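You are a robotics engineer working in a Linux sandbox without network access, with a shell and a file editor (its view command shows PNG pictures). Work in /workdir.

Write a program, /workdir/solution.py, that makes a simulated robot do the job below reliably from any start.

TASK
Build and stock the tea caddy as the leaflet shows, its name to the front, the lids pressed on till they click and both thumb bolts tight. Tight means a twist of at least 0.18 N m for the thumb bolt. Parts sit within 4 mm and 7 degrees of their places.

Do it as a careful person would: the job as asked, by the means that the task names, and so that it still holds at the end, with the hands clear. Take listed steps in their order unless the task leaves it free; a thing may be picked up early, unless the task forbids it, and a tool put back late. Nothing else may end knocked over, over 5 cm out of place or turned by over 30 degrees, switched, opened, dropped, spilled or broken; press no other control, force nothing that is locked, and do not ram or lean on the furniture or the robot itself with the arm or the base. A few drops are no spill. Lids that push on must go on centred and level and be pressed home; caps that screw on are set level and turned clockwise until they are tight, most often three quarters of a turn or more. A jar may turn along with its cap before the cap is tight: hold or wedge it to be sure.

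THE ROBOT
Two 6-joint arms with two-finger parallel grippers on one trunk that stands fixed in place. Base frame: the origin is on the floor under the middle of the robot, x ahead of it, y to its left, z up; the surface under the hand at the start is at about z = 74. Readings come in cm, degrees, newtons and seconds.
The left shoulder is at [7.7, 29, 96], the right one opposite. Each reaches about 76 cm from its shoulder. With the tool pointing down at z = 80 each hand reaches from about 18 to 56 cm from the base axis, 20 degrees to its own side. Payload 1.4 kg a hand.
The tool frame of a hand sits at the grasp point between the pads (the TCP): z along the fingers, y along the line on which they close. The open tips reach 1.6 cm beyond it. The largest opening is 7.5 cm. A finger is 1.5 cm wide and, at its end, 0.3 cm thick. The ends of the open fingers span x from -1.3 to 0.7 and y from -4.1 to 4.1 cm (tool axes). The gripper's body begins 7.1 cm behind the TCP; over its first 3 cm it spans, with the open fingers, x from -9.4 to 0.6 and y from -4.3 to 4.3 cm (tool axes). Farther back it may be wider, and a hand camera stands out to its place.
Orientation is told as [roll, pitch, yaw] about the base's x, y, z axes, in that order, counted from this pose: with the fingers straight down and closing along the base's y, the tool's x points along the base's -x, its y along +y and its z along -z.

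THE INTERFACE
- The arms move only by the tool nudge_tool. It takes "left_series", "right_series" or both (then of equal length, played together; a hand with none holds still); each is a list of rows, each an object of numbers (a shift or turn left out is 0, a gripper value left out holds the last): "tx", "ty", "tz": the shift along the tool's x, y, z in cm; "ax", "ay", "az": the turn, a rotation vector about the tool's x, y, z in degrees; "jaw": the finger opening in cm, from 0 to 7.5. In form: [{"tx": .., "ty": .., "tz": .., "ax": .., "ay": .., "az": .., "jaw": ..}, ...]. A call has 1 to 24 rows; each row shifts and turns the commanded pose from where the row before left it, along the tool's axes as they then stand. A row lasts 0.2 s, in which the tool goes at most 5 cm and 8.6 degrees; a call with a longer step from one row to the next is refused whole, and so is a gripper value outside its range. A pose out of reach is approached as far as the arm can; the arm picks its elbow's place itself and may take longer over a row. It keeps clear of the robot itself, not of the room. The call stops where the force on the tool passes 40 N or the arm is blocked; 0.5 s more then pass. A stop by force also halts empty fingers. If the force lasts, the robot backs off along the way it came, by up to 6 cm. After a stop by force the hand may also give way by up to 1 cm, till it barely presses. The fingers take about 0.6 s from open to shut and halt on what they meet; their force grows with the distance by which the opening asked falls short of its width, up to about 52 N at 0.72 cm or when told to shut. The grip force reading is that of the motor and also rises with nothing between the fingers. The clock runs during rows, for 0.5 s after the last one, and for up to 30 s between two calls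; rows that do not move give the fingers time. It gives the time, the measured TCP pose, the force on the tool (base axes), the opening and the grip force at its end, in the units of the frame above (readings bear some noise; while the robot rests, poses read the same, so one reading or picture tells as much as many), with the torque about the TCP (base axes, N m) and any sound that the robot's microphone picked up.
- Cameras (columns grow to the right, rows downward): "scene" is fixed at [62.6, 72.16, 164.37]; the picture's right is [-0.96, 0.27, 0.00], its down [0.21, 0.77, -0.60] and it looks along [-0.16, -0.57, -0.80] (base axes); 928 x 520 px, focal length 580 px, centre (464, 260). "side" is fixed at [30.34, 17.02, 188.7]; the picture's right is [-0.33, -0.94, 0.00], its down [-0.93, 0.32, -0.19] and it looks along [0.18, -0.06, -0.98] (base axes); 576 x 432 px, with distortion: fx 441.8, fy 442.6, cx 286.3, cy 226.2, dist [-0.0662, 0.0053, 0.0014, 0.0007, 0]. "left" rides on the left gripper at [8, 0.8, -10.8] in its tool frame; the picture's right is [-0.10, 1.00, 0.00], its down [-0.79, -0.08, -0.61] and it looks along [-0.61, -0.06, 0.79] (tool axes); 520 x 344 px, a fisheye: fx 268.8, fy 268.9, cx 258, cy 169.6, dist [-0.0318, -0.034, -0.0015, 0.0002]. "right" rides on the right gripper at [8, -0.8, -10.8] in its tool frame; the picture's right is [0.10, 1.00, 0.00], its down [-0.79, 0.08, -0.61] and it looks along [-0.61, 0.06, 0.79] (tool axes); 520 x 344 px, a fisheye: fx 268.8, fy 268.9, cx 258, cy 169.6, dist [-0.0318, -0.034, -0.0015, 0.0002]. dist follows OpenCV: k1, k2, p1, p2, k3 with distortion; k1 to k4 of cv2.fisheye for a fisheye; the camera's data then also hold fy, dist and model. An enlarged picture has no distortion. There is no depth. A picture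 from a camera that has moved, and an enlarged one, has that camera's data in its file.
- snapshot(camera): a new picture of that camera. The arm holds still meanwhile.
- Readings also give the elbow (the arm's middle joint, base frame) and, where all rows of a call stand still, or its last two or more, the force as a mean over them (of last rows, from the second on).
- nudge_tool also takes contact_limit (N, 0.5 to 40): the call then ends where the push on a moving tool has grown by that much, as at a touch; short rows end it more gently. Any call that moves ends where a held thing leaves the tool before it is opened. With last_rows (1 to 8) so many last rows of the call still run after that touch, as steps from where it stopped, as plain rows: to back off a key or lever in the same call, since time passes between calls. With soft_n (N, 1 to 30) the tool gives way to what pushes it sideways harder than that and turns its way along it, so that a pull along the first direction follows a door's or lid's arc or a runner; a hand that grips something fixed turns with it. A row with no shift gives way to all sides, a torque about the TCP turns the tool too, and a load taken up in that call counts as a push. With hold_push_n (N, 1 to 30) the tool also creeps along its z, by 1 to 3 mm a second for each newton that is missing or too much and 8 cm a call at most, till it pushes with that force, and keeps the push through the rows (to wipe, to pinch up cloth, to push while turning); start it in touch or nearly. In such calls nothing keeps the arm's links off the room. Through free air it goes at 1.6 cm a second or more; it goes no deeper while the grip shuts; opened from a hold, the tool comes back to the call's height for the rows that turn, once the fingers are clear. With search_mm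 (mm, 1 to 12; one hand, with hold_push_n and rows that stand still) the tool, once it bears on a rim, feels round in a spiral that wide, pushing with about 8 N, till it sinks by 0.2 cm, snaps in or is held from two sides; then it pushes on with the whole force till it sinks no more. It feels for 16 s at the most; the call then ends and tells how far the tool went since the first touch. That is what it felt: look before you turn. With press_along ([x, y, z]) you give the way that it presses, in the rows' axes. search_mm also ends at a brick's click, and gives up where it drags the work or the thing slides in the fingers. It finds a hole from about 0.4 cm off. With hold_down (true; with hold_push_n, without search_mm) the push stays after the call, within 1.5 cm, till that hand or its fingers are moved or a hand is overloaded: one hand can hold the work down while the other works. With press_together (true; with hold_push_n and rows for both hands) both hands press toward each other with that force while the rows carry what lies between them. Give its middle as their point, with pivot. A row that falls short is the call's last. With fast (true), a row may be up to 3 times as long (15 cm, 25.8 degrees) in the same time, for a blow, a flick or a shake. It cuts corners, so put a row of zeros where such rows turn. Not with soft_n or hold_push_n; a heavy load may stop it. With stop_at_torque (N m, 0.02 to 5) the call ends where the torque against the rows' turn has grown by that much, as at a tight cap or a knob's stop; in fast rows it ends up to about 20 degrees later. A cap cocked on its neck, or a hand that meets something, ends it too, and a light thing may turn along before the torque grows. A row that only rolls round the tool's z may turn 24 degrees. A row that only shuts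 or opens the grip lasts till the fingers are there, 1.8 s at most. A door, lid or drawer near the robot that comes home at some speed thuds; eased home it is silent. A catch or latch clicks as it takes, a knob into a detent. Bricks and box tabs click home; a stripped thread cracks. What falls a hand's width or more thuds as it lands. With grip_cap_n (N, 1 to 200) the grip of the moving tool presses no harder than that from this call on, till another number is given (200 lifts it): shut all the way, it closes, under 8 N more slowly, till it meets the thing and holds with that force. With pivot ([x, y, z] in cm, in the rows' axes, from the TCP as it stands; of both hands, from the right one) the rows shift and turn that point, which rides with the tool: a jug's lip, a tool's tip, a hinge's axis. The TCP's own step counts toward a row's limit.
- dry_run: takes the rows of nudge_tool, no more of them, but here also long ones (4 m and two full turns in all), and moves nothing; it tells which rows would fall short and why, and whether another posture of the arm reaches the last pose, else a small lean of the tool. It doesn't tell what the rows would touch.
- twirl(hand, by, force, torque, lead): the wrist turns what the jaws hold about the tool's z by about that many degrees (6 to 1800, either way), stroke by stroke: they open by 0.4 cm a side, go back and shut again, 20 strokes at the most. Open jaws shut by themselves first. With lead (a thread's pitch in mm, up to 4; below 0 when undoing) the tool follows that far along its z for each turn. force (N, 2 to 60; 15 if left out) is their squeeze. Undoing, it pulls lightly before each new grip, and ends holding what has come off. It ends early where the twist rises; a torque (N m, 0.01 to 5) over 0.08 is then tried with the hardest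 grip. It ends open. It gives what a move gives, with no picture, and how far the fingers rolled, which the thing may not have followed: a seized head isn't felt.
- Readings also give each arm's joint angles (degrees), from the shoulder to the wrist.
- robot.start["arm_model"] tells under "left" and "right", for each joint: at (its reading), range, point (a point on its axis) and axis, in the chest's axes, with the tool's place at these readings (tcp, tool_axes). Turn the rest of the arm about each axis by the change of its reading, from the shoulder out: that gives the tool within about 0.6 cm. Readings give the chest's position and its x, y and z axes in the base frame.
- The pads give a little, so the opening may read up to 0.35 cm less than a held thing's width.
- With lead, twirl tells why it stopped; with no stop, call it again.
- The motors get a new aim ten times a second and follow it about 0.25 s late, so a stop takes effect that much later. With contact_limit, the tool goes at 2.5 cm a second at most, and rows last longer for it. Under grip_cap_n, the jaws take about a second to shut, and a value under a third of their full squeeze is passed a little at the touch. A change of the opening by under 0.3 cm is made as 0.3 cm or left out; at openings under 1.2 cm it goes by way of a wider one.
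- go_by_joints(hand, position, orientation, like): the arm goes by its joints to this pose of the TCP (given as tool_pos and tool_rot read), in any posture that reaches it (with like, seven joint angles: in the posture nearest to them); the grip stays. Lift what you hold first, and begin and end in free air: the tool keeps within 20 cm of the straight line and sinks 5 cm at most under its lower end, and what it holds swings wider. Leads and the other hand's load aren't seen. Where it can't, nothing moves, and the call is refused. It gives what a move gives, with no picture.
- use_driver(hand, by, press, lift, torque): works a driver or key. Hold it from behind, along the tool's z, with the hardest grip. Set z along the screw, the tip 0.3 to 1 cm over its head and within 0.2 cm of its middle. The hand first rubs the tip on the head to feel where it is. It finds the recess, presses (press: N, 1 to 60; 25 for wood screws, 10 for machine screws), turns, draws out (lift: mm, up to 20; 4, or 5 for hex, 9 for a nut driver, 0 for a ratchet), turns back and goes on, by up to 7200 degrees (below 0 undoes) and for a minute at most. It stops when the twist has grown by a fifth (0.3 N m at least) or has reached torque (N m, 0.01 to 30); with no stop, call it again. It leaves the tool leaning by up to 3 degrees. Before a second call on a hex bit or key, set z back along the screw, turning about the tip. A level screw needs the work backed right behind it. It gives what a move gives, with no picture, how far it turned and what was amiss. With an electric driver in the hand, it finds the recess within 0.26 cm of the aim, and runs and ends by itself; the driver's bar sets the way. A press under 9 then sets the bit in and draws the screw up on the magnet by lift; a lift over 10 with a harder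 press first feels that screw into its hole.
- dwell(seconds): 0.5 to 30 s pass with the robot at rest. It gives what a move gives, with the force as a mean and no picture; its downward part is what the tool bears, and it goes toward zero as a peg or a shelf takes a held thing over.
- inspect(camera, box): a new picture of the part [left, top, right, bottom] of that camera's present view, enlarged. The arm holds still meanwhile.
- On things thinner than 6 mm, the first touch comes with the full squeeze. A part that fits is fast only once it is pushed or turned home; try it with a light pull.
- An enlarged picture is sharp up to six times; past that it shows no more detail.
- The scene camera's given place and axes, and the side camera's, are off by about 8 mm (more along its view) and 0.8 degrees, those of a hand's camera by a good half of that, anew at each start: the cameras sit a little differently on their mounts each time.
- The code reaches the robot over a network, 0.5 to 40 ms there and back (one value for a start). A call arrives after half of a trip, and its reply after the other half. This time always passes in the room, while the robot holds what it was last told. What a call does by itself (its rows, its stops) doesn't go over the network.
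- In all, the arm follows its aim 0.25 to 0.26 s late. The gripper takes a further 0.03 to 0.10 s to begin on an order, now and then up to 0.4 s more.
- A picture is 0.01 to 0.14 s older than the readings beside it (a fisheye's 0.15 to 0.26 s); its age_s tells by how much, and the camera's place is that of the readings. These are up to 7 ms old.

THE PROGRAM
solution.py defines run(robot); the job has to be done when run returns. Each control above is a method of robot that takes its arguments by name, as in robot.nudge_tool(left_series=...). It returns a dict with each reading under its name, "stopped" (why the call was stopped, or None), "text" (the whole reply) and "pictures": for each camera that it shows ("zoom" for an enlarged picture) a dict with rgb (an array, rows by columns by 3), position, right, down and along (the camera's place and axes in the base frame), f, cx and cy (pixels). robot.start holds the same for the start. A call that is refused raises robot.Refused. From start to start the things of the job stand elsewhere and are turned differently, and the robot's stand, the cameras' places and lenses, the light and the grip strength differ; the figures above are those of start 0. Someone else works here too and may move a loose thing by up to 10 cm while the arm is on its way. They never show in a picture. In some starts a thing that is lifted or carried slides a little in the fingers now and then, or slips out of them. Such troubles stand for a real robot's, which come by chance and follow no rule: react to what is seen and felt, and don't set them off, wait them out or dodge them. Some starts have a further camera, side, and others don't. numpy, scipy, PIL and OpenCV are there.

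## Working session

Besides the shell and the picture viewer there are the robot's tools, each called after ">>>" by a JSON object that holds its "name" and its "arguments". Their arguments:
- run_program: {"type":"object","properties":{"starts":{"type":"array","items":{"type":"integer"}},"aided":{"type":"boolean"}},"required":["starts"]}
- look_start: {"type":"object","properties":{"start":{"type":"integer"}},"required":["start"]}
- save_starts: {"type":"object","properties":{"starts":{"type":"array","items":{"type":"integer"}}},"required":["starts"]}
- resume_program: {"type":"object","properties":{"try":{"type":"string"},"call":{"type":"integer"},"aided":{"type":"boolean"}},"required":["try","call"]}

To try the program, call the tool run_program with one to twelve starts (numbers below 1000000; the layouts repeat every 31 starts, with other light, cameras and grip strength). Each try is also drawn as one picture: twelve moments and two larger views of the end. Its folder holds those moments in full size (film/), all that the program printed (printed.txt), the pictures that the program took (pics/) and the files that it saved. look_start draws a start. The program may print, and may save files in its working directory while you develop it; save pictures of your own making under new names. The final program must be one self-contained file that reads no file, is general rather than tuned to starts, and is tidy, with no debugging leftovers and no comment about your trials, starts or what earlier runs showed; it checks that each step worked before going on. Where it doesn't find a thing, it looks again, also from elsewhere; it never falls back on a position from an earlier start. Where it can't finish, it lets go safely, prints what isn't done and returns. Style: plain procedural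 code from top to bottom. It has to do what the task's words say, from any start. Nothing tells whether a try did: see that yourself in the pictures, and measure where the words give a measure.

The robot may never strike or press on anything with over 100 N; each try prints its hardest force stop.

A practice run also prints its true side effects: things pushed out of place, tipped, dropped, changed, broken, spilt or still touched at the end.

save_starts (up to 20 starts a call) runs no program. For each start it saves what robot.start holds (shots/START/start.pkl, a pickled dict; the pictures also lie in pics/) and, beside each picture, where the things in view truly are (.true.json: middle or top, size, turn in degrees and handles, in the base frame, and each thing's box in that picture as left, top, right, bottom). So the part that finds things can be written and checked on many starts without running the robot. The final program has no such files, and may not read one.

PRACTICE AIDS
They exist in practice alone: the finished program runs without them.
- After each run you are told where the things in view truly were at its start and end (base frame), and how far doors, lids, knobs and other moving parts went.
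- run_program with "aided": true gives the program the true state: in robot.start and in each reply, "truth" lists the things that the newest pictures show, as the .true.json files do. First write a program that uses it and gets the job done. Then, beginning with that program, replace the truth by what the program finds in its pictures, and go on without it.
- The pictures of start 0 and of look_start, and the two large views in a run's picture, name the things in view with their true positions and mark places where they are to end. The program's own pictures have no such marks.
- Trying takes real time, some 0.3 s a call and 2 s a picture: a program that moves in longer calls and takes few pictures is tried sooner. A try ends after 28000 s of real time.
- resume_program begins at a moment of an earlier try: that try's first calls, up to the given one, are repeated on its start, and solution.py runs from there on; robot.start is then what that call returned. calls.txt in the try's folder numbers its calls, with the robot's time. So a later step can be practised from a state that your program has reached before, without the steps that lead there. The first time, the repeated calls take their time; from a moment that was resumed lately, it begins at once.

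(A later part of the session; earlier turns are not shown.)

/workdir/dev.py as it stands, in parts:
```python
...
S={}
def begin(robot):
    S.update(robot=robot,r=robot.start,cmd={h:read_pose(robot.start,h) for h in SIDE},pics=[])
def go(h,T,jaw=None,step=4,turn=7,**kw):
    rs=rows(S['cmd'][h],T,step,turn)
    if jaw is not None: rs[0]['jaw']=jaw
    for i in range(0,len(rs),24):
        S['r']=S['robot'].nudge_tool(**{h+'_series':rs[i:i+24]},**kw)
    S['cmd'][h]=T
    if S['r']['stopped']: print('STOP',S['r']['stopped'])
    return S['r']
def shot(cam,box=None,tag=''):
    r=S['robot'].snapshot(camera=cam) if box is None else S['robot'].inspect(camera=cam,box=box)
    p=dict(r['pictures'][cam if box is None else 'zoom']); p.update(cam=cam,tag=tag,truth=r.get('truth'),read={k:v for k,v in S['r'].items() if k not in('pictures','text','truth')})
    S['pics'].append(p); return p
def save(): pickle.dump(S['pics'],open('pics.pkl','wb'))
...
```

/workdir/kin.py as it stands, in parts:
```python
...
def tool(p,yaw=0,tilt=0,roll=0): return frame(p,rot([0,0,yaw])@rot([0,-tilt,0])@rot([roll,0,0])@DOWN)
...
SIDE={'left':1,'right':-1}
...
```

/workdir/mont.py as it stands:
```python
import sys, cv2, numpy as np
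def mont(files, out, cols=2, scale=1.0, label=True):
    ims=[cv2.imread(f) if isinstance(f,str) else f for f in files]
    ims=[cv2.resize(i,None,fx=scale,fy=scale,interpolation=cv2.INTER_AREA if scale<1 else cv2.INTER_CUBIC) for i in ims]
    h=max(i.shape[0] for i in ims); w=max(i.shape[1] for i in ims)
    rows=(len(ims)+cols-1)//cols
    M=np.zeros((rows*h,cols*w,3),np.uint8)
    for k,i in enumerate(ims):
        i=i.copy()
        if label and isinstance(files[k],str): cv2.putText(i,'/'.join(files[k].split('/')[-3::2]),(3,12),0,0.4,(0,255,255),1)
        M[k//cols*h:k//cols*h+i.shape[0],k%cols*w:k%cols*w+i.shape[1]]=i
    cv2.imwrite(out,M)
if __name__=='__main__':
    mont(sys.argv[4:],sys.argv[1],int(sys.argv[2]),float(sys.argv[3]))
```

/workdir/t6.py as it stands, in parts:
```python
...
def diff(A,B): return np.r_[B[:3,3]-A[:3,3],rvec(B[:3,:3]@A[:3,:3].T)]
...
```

>>> {"name": "run_program", "arguments": {"starts": [15]}}

```text
start 15: the program ran to its end; ended at 135 s after 153 calls; force stops 0; side effects: none; picture: runs/008_start15/film.png
truly, at the start (base frame, cm): tea caddy middle [42.3, -0.5, 76.0], turned -90.0 degrees; long divider middle [31.2, 1.8, 75.8], turned -90.0 degrees; short divider middle [52.3, -21.9, 75.8], turned -85.0 degrees; short divider middle [52.7, -26.1, 75.8], turned -85.0 degrees; short divider middle [53.0, -30.3, 75.8], turned -85.0 degrees; sugar carton middle [58.5, -40.6, 76.3], turned -41.0 degrees; coffee carton middle [25.1, -49.4, 76.3], turned -152.0 degrees; creamer carton middle [30.5, -28.9, 76.3], turned -123.0 degrees; cocoa carton middle [25.4, -20.0, 76.3], turned -91.0 degrees; black tea tin middle [57.4, 21.0, 77.7], turned 131.0 degrees; green tea tin middle [56.7, 4.2,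 77.7], turned -86.0 degrees; camomile tin middle [41.7, 36.8, 77.7], turned -89.0 degrees; spoon beaker middle [28.1, 41.4, 77.7], turned 118.0 degrees; handle post middle [44.8, -37.2, 79.2], turned -90.0 degrees; handle post middle [44.8, -42.8, 79.2], turned -90.0 degrees; handle bar middle [23.4, 2.7, 75.0], turned -89.0 degrees
truly, at the end (base frame, cm): tea caddy middle [42.3, -0.5, 76.0], turned -90.0 degrees; long divider middle [31.2, 1.8, 75.8], turned -90.0 degrees; short divider middle [52.3, -21.9, 75.8], turned -85.0 degrees; short divider middle [52.7, -26.1, 75.8], turned -85.0 degrees; short divider middle [53.0, -30.3, 75.8], turned -85.0 degrees; sugar carton middle [58.5, -40.6, 76.3], turned -41.0 degrees; coffee carton middle [25.1, -49.4, 76.3], turned -152.0 degrees; creamer carton middle [30.5, -28.9, 76.3], turned -123.0 degrees; cocoa carton middle [25.4, -20.0, 76.3], turned -91.0 degrees; black tea tin middle [57.4, 21.0, 77.7], turned 131.0 degrees; green tea tin middle [56.7, 4.2, 77.7], turned -86.0 degrees; camomile tin middle [41.7, 36.8, 77.7], turned -89.0 degrees; spoon beaker middle [28.1, 41.4, 77.7], turned 118.0 degrees; handle post middle [44.8, -37.2, 79.2], turned -90.0 degrees; handle post middle [44.8, -42.8, 79.2], turned -90.0 degrees; handle bar middle [23.4, 2.7, 75.0], turned -89.0 degrees
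0]"]
dry right hand would fall short: row 3, 4, 5, 6 (row 3: joint 4 at its end (1 is at the shoulder); short by 4.2 cm and 0.0 degrees; no clear posture reaches the last pose from here)
[ 62. -20.  96.] [46.16, -19.74, 95.83] [0.1, -1.8, 0.1] ['right hand out of reach, approached as far as the arm can: row 3 (row 3: joint 4 at its end (1 is at the shoulder); short by 4.1 cm and 0.0 degrees)', "right joints allow a turn about the tool's z of: [100.0, -130.0]"]
dry every row is in reach
[ 38. -20.  96.] [22.14, -20.13, 95.79] [0.0, 0.0, 0.0] ["right joints allow a turn about the tool's z of: [90.0, -160.0]"]
[35.3, 58.21, 78.65] [0.5, -1.0, 1.6]
77.5 [35.28, 58.18, 78.11] [0.4, -0.4, 30.2] [0.5, -0.1, 0.8] None
77.0 [35.24, 58.15, 77.59] [0.4, -0.4, 30.2] [0.3, 0.5, 0.3] None
76.5 [35.22, 58.23, 77.13] [0.4, -0.4, 30.3] [0.6, 1.2, 1.1] None
76.0 [35.23, 58.22, 76.61] [0.4, -0.3, 30.3] [-1.1, -0.2, 0.3] None
75.5 [35.32, 58.22, 76.08] [0.4, -0.4, 30.2] [0.7, 0.1, -0.4] None
75.0 [35.29, 58.25, 75.69] [0.4, -0.4, 30.2] [0.4, 0.1, 3.8] None
74.5 [35.3, 58.24, 75.65] [0.4, -0.4, 30.2] [-0.6, -0.3, 5.8] None
74.0 [35.26, 58.21, 75.62] [0.4, -0.4, 30.2] [-0.6, -0.2, 6.8] None
73.5 [35.25, 58.21, 75.59] [0.4, -0.4, 30.2] [-0.6, -0.3, 8.4] None
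[34.67, 57.72, 77.26] [3.3, 2.4, -1.4]
[35.22, 58.18, 75.74] [-0.7, -0.1, 0.1] stopped in row 10 (left hand): the force on the tool changed by as much as was asked; the commanded pose now lies on the row's line, as far along as the tool got ["left joints allow a turn about the tool's z of: [110.0, -130.0]", "stopped in row 10 (left hand): the force on the tool changed by as much as was asked; the commanded pose now lies on the row's line, as far along as the tool got"]
[34.87, 57.87, 78.77] [-0.6, -0.2, -0.8]
[35.54, 58.45, 78.39] [0.0, -0.4, 1.7]
131.7 [35.43, 58.33, 77.02] [-0.2, -0.9, 0.4] None ["left joints allow a turn about the tool's z of: [110.0, -130.0]"]
133.8 [35.5, 58.41, 75.6] [-0.9, -0.8, 8.0] None ["left joints allow a turn about the tool's z of: [110.0, -130.0]"]
[34.83, 57.79, 76.62] [0.8, -0.6, -0.5] ['stopped', 'text', 'time', 'left_tool_pos', 'left_tool_rot', 'left_ft_force', 'left_ft_torque', 'left_opening', 'left_gripper_force', 'left_joint angles', 'left_elbow', 'right_tool_pos', 'right_tool_rot', 'right_ft_force', 'right_ft_torque', 'right_opening', 'right_gripper_force', 'right_joint angles', 'right_elbow', "left joints allow a turn about the tool's z of", 'chest position', 'chest axes', 'pictures']
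```

```bash
cd /workdir; d=$(ls -d runs/* | tail -1); head -c 3500 $d/printed.txt; python3 - <<E
import pickle,cv2
from mont import mont
P=pickle.load(open('$d/pics.pkl','rb'))
ims=[(255*(P[i]['rgb'][...,::-1]/255.)**.55).astype('uint8') for i in (0,1,3,4)]
mont(ims,'tmp/a.png',4,.9)
E
```

```text
[37.11, -2.36, 96.5] ["right joints allow a turn about the tool's z of: [170.0, -70.0]"]
dry every row is in reach
[28.7 -5.5 85.8] [28.68, -5.45, 86.33] [-0.2, 9.1, 89.4] ["right joints allow a turn about the tool's z of: [160.0, -80.0]"]
dry every row is in reach
[ 23.6 -11.7  86. ] [23.52, -11.58, 85.85] [-0.2, 0.7, 60.9] ["right joints allow a turn about the tool's z of: [140.0, -110.0]"]
dry every row is in reach
[ 38. -20.  96.] [37.73, -20.04, 96.1] [0.0, -0.5, 0.7] ["right joints allow a turn about the tool's z of: [100.0, -140.0]"]
dry right hand would fall short: row 3, 4, 5, 6 (row 3: joint 4 at its end (1 is at the shoulder); short by 4.2 cm and 0.0 degrees; no clear posture reaches the last pose from here)
[ 62. -20.  96.] [46.16, -19.74, 95.83] [0.1, -1.8, 0.1] ['right hand out of reach, approached as far as the arm can: row 3 (row 3: joint 4 at its end (1 is at the shoulder); short by 4.1 cm and 0.0 degrees)', "right joints allow a turn about the tool's z of: [100.0, -130.0]"]
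dry every row is in reach
[ 38. -20.  96.] [22.14, -20.13, 95.79] [0.0, 0.0, 0.0] ["right joints allow a turn about the tool's z of: [90.0, -160.0]"]
[35.3, 58.21, 78.65] [0.5, -1.0, 1.6]
77.5 [35.28, 58.18, 78.11] [0.4, -0.4, 30.2] [0.5, -0.1, 0.8] None
77.0 [35.24, 58.15, 77.59] [0.4, -0.4, 30.2] [0.3, 0.5, 0.3] None
76.5 [35.22, 58.23, 77.13] [0.4, -0.4, 30.3] [0.6, 1.2, 1.1] None
76.0 [35.23, 58.22, 76.61] [0.4, -0.3, 30.3] [-1.1, -0.2, 0.3] None
75.5 [35.32, 58.22, 76.08] [0.4, -0.4, 30.2] [0.7, 0.1, -0.4] None
75.0 [35.29, 58.25, 75.69] [0.4, -0.4, 30.2] [0.4, 0.1, 3.8] None
74.5 [35.3, 58.24, 75.65] [0.4, -0.4, 30.2] [-0.6, -0.3, 5.8] None
74.0 [35.26, 58.21, 75.62] [0.4, -0.4, 30.2] [-0.6, -0.2, 6.8] None
73.5 [35.25, 58.21, 75.59] [0.4, -0.4, 30.2] [-0.6, -0.3, 8.4] None
[34.67, 57.72, 77.26] [3.3, 2.4, -1.4]
[35.22, 58.18, 75.74] [-0.7, -0.1, 0.1] stopped in row 10 (left hand): the force on the tool changed by as much as was asked; the commanded pose now lies on the row's line, as far along as the tool got ["left joints allow a turn about the tool's z of: [110.0, -130.0]", "stopped in row 10 (left hand): the force on the tool changed by as much as was asked; the commanded pose now lies on the row's line, as far along as the tool got"]
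[34.87, 57.87, 78.77] [-0.6, -0.2, -0.8]
[35.54, 58.45, 78.39] [0.0, -0.4, 1.7]
131.7 [35.43, 58.33, 77.02] [-0.2, -0.9, 0.4] None ["left joints allow a turn about the tool's z of: [110.0, -130.0]"]
133.8 [35.5, 58.41, 75.6] [-0.9, -0.8, 8.0] None ["left joints allow a turn about the tool's z of: [110.0, -130.0]"]
[34.83, 57.79, 76.62] [0.8, -0.6, -0.5] ['stopped', 'text', 'time', 'left_tool_pos', 'left_tool_rot', 'left_ft_force', 'left_ft_torque', 'left_opening', 'left_gripper_force', 'left_joint angles', 'left_elbow', 'right_tool_pos', 'right_tool_rot', 'right_ft_force', 'right_ft_torque', 'right_opening', 'right_gripper_force', 'right_joint angles', 'right_elbow', "left joints allow a turn about the tool's z of", 'chest position', 'chest axes', 'pictures']
```

View /workdir/tmp/a.png

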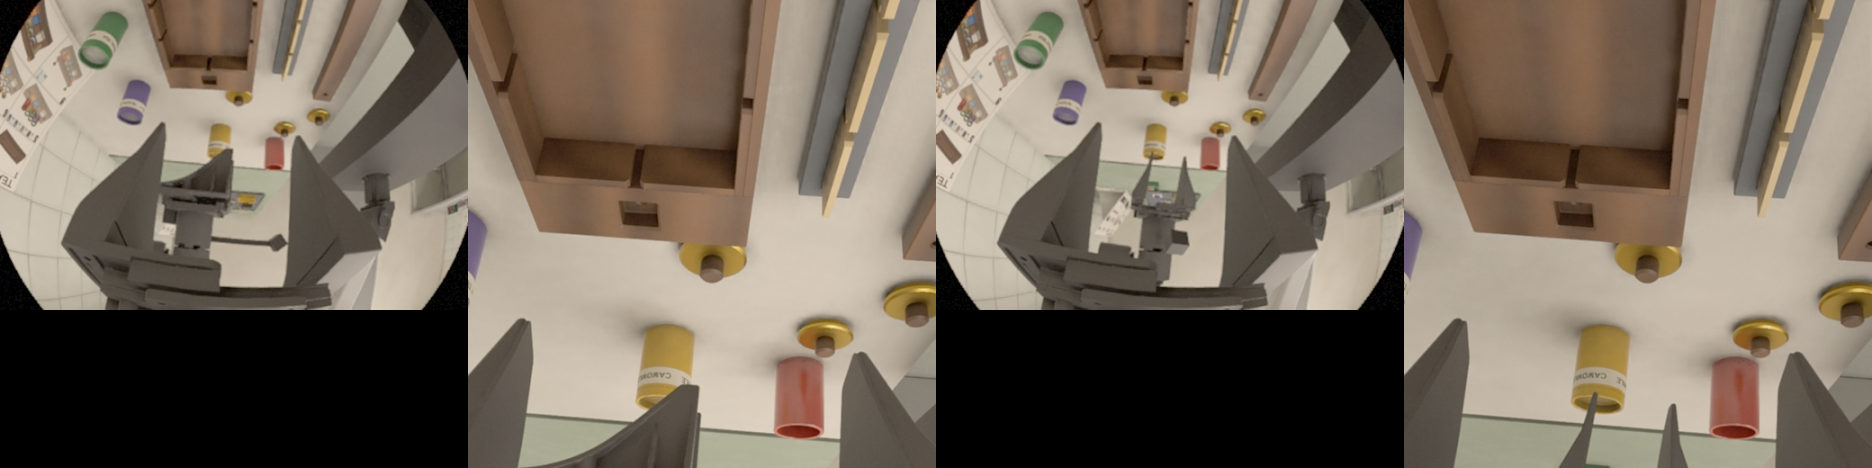

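```bash
cd /workdir; cat > solution.py <<'E'
import sys; sys.path.insert(0,'/workdir')
from dev import *
def run(robot):
    begin(robot)
    go('left',tool([38,20,91],0),jaw=5); go('right',tool([38,-20,96],0,0)); r=go('right',tool([37,-2,96],85,35))
    for yaw in (0,85,-60):
        go('left',tool([38,20,91],yaw)); S['r']=robot.dwell(seconds=.5); shot('right',None,'other'); shot('right',[165,140,325,300],'other'); shot('left')
    go('right',tool([38,-20,96],0,0)); 
    for h,s in SIDE.items():
        go(h,tool([40,s*22,93],0,-10) if s<0 else tool([34,50,90],0,0))
        for j in (7.5,6,4.5,3,1.5,0):
            go(h,S['cmd'][h],jaw=j); S['r']=robot.dwell(seconds=.7); shot(h,None,'jaw')
    save()
E
cat > t7.py <<'E'
import pickle,numpy as np
from scipy.optimize import least_squares
np.set_printoptions(precision=2,suppress=True,linewidth=170)
L=pickle.load(open('runs/008_start15/log.pkl','rb'))
for h in ('left','right'):
  for part in (L[:54],L[54:]):
    c=np.array([l[h][0] for l in part]); q=np.array([l[h][1] for l in part])
    out=[]
    for j in range(6):
        dc=np.diff(c[:,j]); dq=np.diff(q[:,j]); e=c[1:,j]-q[:-1,j]
        def pred(x):
            u=e-x[0]; return np.sign(u)*np.maximum(np.abs(u)-x[1],0)+x[2]*np.clip(dc,-2*x[1],2*x[1])*(np.abs(u)<x[1])
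        r=least_squares(lambda x:pred(x)-dq,[0,.4,.1]); out.append(np.r_[r.x,np.std(r.fun),np.std(dq[dc==0])])
    print(h,'\n',np.array(out).T)
c=np.array([l['left'][0] for l in L[:54]]); q=np.array([l['left'][1] for l in L[:54]])
for k in range(1,25): print(c[k]-q[k-1],q[k]-q[k-1],c[k]-q[k])
E
python3 t7.py
```

```text
left 
 [[ 0.04 -0.08 -0.17 -0.    0.02  0.04]
 [ 0.2   0.9   0.59  0.35  0.41  0.3 ]
 [ 0.3   0.06  0.02  0.14  0.23 -0.04]
 [ 0.08  0.13  0.18  0.19  0.08  0.1 ]
 [ 0.04  0.04  0.05  0.03  0.02  0.03]]
left 
 [[-0.04 -0.15 -0.06  0.06 -0.06 -0.1 ]
 [ 0.29  0.83  0.53  0.44  0.33  0.32]
 [ 0.4   0.03  0.09 -0.    0.07  0.03]
 [ 0.08  0.1   0.13  0.16  0.1   0.11]
 [ 0.05  0.05  0.12  0.07  0.04  0.03]]
right 
 [[-0.03 -0.1   0.01 -0.12  0.05  0.01]
 [ 0.28  0.72  0.47  0.25  0.38  0.33]
 [ 0.27  0.04  0.06  0.21  0.13  0.18]
 [ 0.05  0.1   0.13  0.12  0.05  0.09]
 [ 0.02  0.05  0.06  0.05  0.03  0.02]]
right 
 [[-0.06 -0.11 -0.1  -0.04  0.16 -0.02]
 [ 0.21  0.93  0.49  0.36  0.32  0.26]
 [ 0.42  0.06 -0.09  0.01  0.16  0.15]
 [ 0.07  0.1   0.18  0.17  0.09  0.09]
 [ 0.04  0.11  0.04  0.05  0.04  0.07]]
[-0.36  0.35 -0.5  -0.32  0.23  0.69] [-0.11 -0.01 -0.03 -0.15  0.08  0.28] [-0.25  0.36 -0.47 -0.16  0.15  0.41]
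[-0.43  0.08 -0.32 -0.5   0.01  0.15] [-0.1   0.06 -0.17  0.01  0.01 -0.  ] [-0.33  0.02 -0.15 -0.5  -0.    0.15]
[-0.57  0.79  0.66 -0.08  0.06 -0.13] [-0.34  0.18  0.16 -0.04 -0.05 -0.03] [-0.23  0.61  0.51 -0.04  0.11 -0.1 ]
[ 0.26 -1.16  1.01  0.45  0.76 -1.41] [ 0.04 -0.22  0.41  0.45  0.34 -1.03] [ 0.22 -0.95  0.59  0.01  0.42 -0.37]
[ 0.22 -0.95  0.59  0.01  0.42 -0.37] [ 0.11  0.05  0.1   0.04 -0.04 -0.08] [ 0.11 -1.    0.49 -0.03  0.45 -0.29]
[ 1.1   0.83  1.29 -2.23  0.38  0.43] [ 0.81  0.06  1.03 -2.08  0.17  0.29] [ 0.28  0.76  0.26 -0.16  0.21  0.14]
[ 1.4   0.9  -0.94 -0.27 -1.   -1.19] [ 1.11  0.37 -0.34 -0.01 -0.68 -0.97] [ 0.29  0.53 -0.6  -0.26 -0.32 -0.22]
[ 0.04  0.27 -0.65  0.18 -0.27 -0.2 ] [-0.07 -0.02 -0.01  0.03 -0.03 -0.16] [ 0.1   0.29 -0.64  0.15 -0.24 -0.04]
[-0.39 -0.18 -0.36 -0.53 -0.06 -0.16] [-0.25 -0.09  0.03 -0.33  0.05  0.04] [-0.14 -0.08 -0.39 -0.19 -0.11 -0.2 ]
[-0.06  0.49 -0.05  0.45 -0.08 -0.65] [-0.04  0.05 -0.06  0.2  -0.08 -0.33] [-0.02  0.43  0.01  0.26 -0.   -0.32]
[-0.02  0.43  0.01  0.26 -0.   -0.32] [ 0.    0.    0.02 -0.02  0.    0.  ] [-0.02  0.43 -0.01  0.28 -0.   -0.32]
[-0.13  0.39  0.11  0.5   0.15  0.06] [-0.09  0.02  0.02  0.26 -0.04 -0.08] [-0.05  0.38  0.09  0.25  0.19  0.14]
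[ 0.02 -0.19 -2.95  0.34 -0.63  1.35] [ 0.17 -0.11 -1.57 -0.16 -0.23  0.92] [-0.15 -0.08 -1.38  0.5  -0.41  0.44]
[-0.31 -0.73 -2.65  0.9  -0.45  0.21] [-0.14  0.04 -2.07  0.8  -0.13  0.12] [-0.16 -0.77 -0.57  0.09 -0.32  0.08]
[ 0.36 -0.66  1.13  0.61  0.38 -0.06] [ 0.25 -0.11  0.96  0.08  0.18 -0.02] [ 0.11 -0.55  0.17  0.52  0.19 -0.03]
[-0.18 -1.08  1.08  0.13  1.58  0.34] [-0.28 -0.3   0.78 -0.05  1.04 -0.06] [ 0.09 -0.78  0.3   0.18  0.54  0.41]
[ 0.09 -0.78  0.3   0.18  0.54  0.41] [ 0.02 -0.02  0.    0.01  0.    0.02] [ 0.07 -0.76  0.3   0.17  0.53  0.39]
[-0.84 -1.43 -0.4   0.88 -0.3  -0.24] [-0.64 -0.57  0.06  0.48 -0.31 -0.04] [-0.19 -0.86 -0.46  0.41  0.01 -0.2 ]
[ 0.6  -0.51  3.11 -0.34  0.52 -0.34] [ 0.37 -0.07  2.77 -0.16  0.19 -0.07] [ 0.23 -0.44  0.34 -0.17  0.33 -0.27]
[-0.29  0.58 -0.74  1.32  1.2  -0.34] [-0.25  0.1  -0.05  0.93  0.67 -0.13] [-0.03  0.48 -0.69  0.39  0.53 -0.21]
[-0.38 -0.43 -1.47 -0.89 -0.16  0.39] [-0.1  -0.05 -0.65 -0.72 -0.13  0.07] [-0.28 -0.38 -0.82 -0.17 -0.04  0.32]
[-0.5  -1.85 -0.62 -0.1   0.88 -0.59] [-0.31 -0.75 -0.28 -0.02  0.56 -0.32] [-0.19 -1.1  -0.34 -0.08  0.32 -0.27]
[-0.19 -1.1  -0.34 -0.08  0.32 -0.27] [-0.    0.02 -0.03  0.01 -0.   -0.  ] [-0.19 -1.12 -0.31 -0.09  0.32 -0.27]
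[-0.46 -2.21 -0.96  0.    0.83 -0.76] [-0.31 -1.21 -0.58  0.01  0.5  -0.44] [-0.15 -1.   -0.38 -0.    0.33 -0.32]
```

>>> {"name": "run_program", "arguments": {"starts": [15]}}

```text
start 15: the program ran to its end; ended at 50 s after 57 calls; force stops 0; side effects: none; picture: runs/009_start15/film.png
truly, at the start (base frame, cm): tea caddy middle [42.3, -0.5, 76.0], turned -90.0 degrees; long divider middle [31.2, 1.8, 75.8], turned -90.0 degrees; short divider middle [52.3, -21.9, 75.8], turned -85.0 degrees; short divider middle [52.7, -26.1, 75.8], turned -85.0 degrees; short divider middle [53.0, -30.3, 75.8], turned -85.0 degrees; sugar carton middle [58.5, -40.6, 76.3], turned -41.0 degrees; coffee carton middle [25.1, -49.4, 76.3], turned -152.0 degrees; creamer carton middle [30.5, -28.9, 76.3], turned -123.0 degrees; cocoa carton middle [25.4, -20.0, 76.3], turned -91.0 degrees; black tea tin middle [57.4, 21.0, 77.7], turned 131.0 degrees; green tea tin middle [56.7, 4.2, 77.7], turned -86.0 degrees; camomile tin middle [41.7, 36.8, 77.7], turned -89.0 degrees; spoon beaker middle [28.1, 41.4, 77.7], turned 118.0 degrees; handle post middle [44.8, -37.2, 79.2], turned -90.0 degrees; handle post middle [44.8, -42.8, 79.2], turned -90.0 degrees; handle bar middle [23.4, 2.7, 75.0], turned -89.0 degrees
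truly, at the end (base frame, cm): tea caddy middle [42.3, -0.5, 76.0], turned -90.0 degrees; long divider middle [31.2, 1.8, 75.8], turned -90.0 degrees; short divider middle [52.3, -21.9, 75.8], turned -85.0 degrees; short divider middle [52.7, -26.1, 75.8], turned -85.0 degrees; short divider middle [53.0, -30.3, 75.8], turned -85.0 degrees; sugar carton middle [58.5, -40.6, 76.3], turned -41.0 degrees; coffee carton middle [25.1, -49.4, 76.3], turned -152.0 degrees; creamer carton middle [30.5, -28.9, 76.3], turned -123.0 degrees; cocoa carton middle [25.4, -20.0, 76.3], turned -91.0 degrees; black tea tin middle [57.4, 21.0, 77.7], turned 131.0 degrees; green tea tin middle [56.7, 4.2, 77.7], turned -86.0 degrees; camomile tin middle [41.7, 36.8, 77.7], turned -89.0 degrees; spoon beaker middle [28.1, 41.4, 77.7], turned 118.0 degrees; handle post middle [44.8, -37.2, 79.2], turned -90.0 degrees; handle post middle [44.8, -42.8, 79.2], turned -90.0 degrees; handle bar middle [23.4, 2.7, 75.0], turned -89.0 degrees
```

```bash
cd /workdir; d=$(ls -d runs/* | tail -1); python3 - <<E
import pickle,cv2
from mont import mont
P=pickle.load(open('$d/pics.pkl','rb'))
ims=[(255*(P[i]['rgb'][...,::-1]/255.)**.55).astype('uint8') for i in (1,4,7)]
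mont(ims,'tmp/a.png',3,1.1)
E
```

```text
(no output)
```

View /workdir/tmp/a.png

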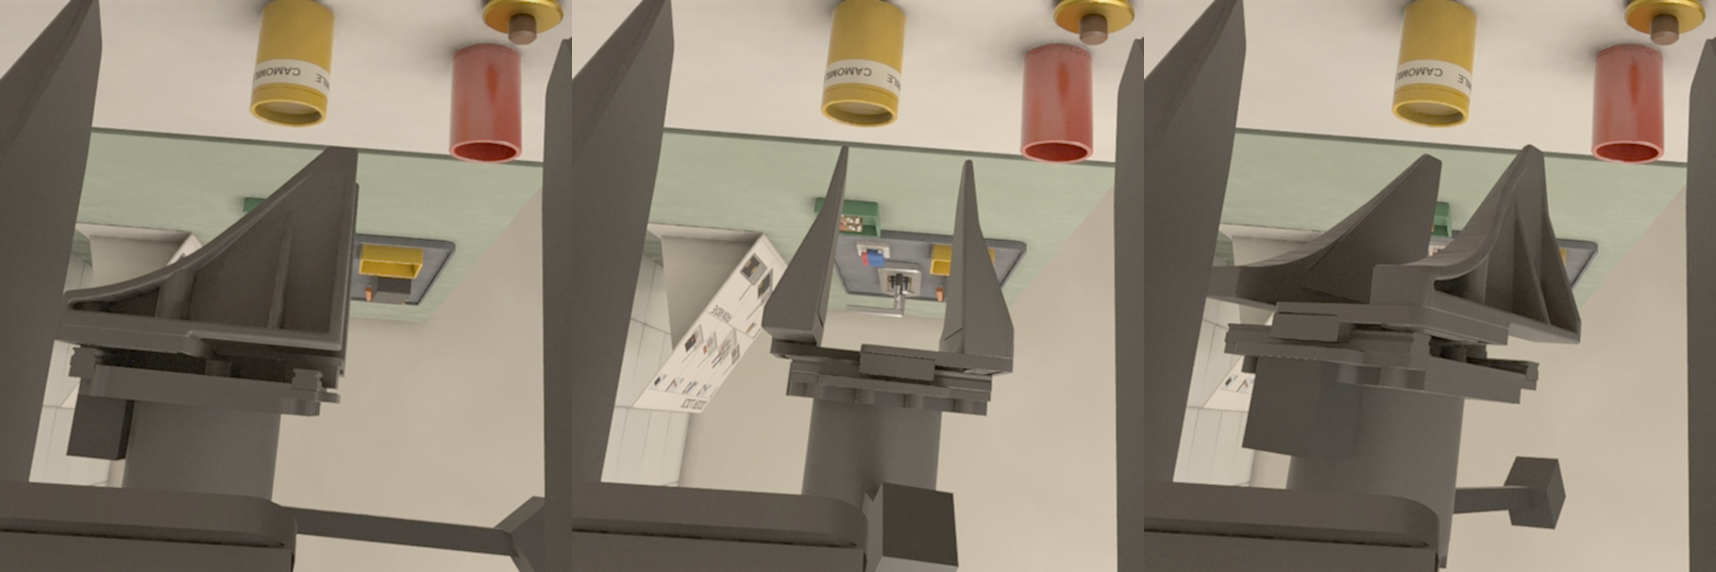

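```bash
cd /workdir; ls; cat kin.py; cat dev.py
```

```text
__pycache__
bundle.py
dev.py
kin.py
models.py
mont.py
pics
runs
shots
solution.py
start0
t1.py
t2.py
t3.py
t4.py
t5.py
t6.py
t7.py
tmp
vis.py
import numpy as np
from scipy.spatial.transform import Rotation as Rot
DOWN=np.diag([-1.,1,-1])
UP=np.array([0.,0,1])
def rot(v): return Rot.from_rotvec(v,degrees=True).as_matrix()
def rvec(R): return Rot.from_matrix(R).as_rotvec(degrees=True)
def frame(p=(0,0,0),R=np.eye(3)):
    T=np.eye(4);T[:3,:3]=R;T[:3,3]=p;return T
def inv(T): return frame(-T[:3,:3].T@T[:3,3],T[:3,:3].T)
def read_pose(r,h): return frame(r[h+'_tool_pos'],Rot.from_euler('xyz',r[h+'_tool_rot'],degrees=True).as_matrix()@DOWN)
def tool(p,yaw=0,tilt=0,roll=0): return frame(p,rot([0,0,yaw])@rot([0,-tilt,0])@rot([roll,0,0])@DOWN)
def poe(m,q):
    T=np.eye(4)
    for a,p,x,x0 in zip(m['axis'],m['point'],q,m['at']):
        a=np.array(a);p=np.array(p)
        if not a.any(): continue
        R=rot(a/np.linalg.norm(a)*(x-x0)); T=T@frame(p-R@p,R)
    return frame([0,0,96])@T@frame(m['tcp'],np.array(m['tool_axes']).T)
def rows(A,B,step=4,turn=7):
    w=rvec(A[:3,:3].T@B[:3,:3]); d=B[:3,3]-A[:3,3]
    n=int(max(1,np.ceil(np.linalg.norm(d)/step),np.ceil(np.linalg.norm(w)/turn)))
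    out=[];R=A[:3,:3]
    for i in range(n):
        t=R.T@d/n; a=w/n
        out.append(dict(tx=t[0],ty=t[1],tz=t[2],ax=a[0],ay=a[1],az=a[2])); R=R@rot(a)
    return out
SIDE={'left':1,'right':-1}
LOW=np.array([-148,-88,16,-88,2,-118.]);HIGH=np.array([173,118,175,88,178,118.])
def mirror(T,h):
    M=np.diag([1,SIDE[h],1,1]); return M@T@M
def fk(q,h):
    az=np.radians(-q[0]); rad=np.array([np.cos(az),np.sin(az),0]); n=np.array([-rad[1],rad[0],0])
    way=lambda e: rad*np.cos(np.radians(e))+UP*np.sin(np.radians(e))
    e=90-q[1]-q[2]-q[3]
    W=np.array([6,30,96])+2*rad+26.4*way(90-q[1])+25.225*way(103.77-q[1]-q[2])+7.4*way(e)
    b=np.radians(q[4]-90); z=way(e)*np.cos(b)+n*np.sin(b); x0=-way(e+90); y0=np.cross(z,x0)
    c=np.radians(q[5]); x=x0*np.cos(c)-y0*np.sin(c)
    return mirror(frame(W+16.63*z+4.4*x,np.c_[x,np.cross(z,x),z]),h)
def ik(T,h):
    T=mirror(T,h); x,z=T[:3,0],T[:3,2]
    W=T[:3,3]-16.63*z-4.4*x-[6,30,96]
    az=np.arctan2(W[1],W[0]); rad=np.array([np.cos(az),np.sin(az),0]); n=np.array([-rad[1],rad[0],0])
    e=np.arctan2(z[2],z@rad); b=np.arcsin(np.clip(z@n,-1,1))
    u,v=W@rad-2-7.4*np.cos(e),W[2]-7.4*np.sin(e); d=np.hypot(u,v)
    bend=np.arccos(np.clip((d*d-26.4**2-25.225**2)/(2*26.4*25.225),-1,1))
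    up=np.arctan2(v,u)+np.arctan2(25.225*np.sin(bend),26.4+25.225*np.cos(bend))
    x0=rad*np.sin(e)-UP*np.cos(e); y0=np.cross(z,x0)
    q2=90-np.degrees(up); q4=np.degrees(bend)+13.77
    return np.array([-np.degrees(az),q2,q4,(90-q2-q4-np.degrees(e)+180)%360-180,90+np.degrees(b),np.degrees(np.arctan2(-x@y0,x@x0))])
import pickle, numpy as np, time
from kin import *
np.set_printoptions(precision=2,suppress=True,linewidth=170)
S={}
def begin(robot):
    S.update(robot=robot,r=robot.start,cmd={h:read_pose(robot.start,h) for h in SIDE},pics=[])
def go(h,T,jaw=None,step=4,turn=7,**kw):
    rs=rows(S['cmd'][h],T,step,turn)
    if jaw is not None: rs[0]['jaw']=jaw
    for i in range(0,len(rs),24):
        S['r']=S['robot'].nudge_tool(**{h+'_series':rs[i:i+24]},**kw)
    S['cmd'][h]=T
    if S['r']['stopped']: print('STOP',S['r']['stopped'])
    return S['r']
def shot(cam,box=None,tag=''):
    r=S['robot'].snapshot(camera=cam) if box is None else S['robot'].inspect(camera=cam,box=box)
    p=dict(r['pictures'][cam if box is None else 'zoom']); p.update(cam=cam,tag=tag,truth=r.get('truth'),read={k:v for k,v in S['r'].items() if k not in('pictures','text','truth')})
    S['pics'].append(p); return p
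def save(): pickle.dump(S['pics'],open('pics.pkl','wb'))
def truth(name): return [t for t in S['robot'].start['truth'] if t['name']==name]
def aim(h,target,dist,yaw,tilt,roll=0):
    T=tool([0,0,0],yaw,tilt,roll); R=T[:3,:3]
    T[:3,3]=np.array(target)-R@(np.array([8,.8*SIDE[h],-10.8])+dist*np.array([-.61,-.06*SIDE[h],.79]))
    return T
```

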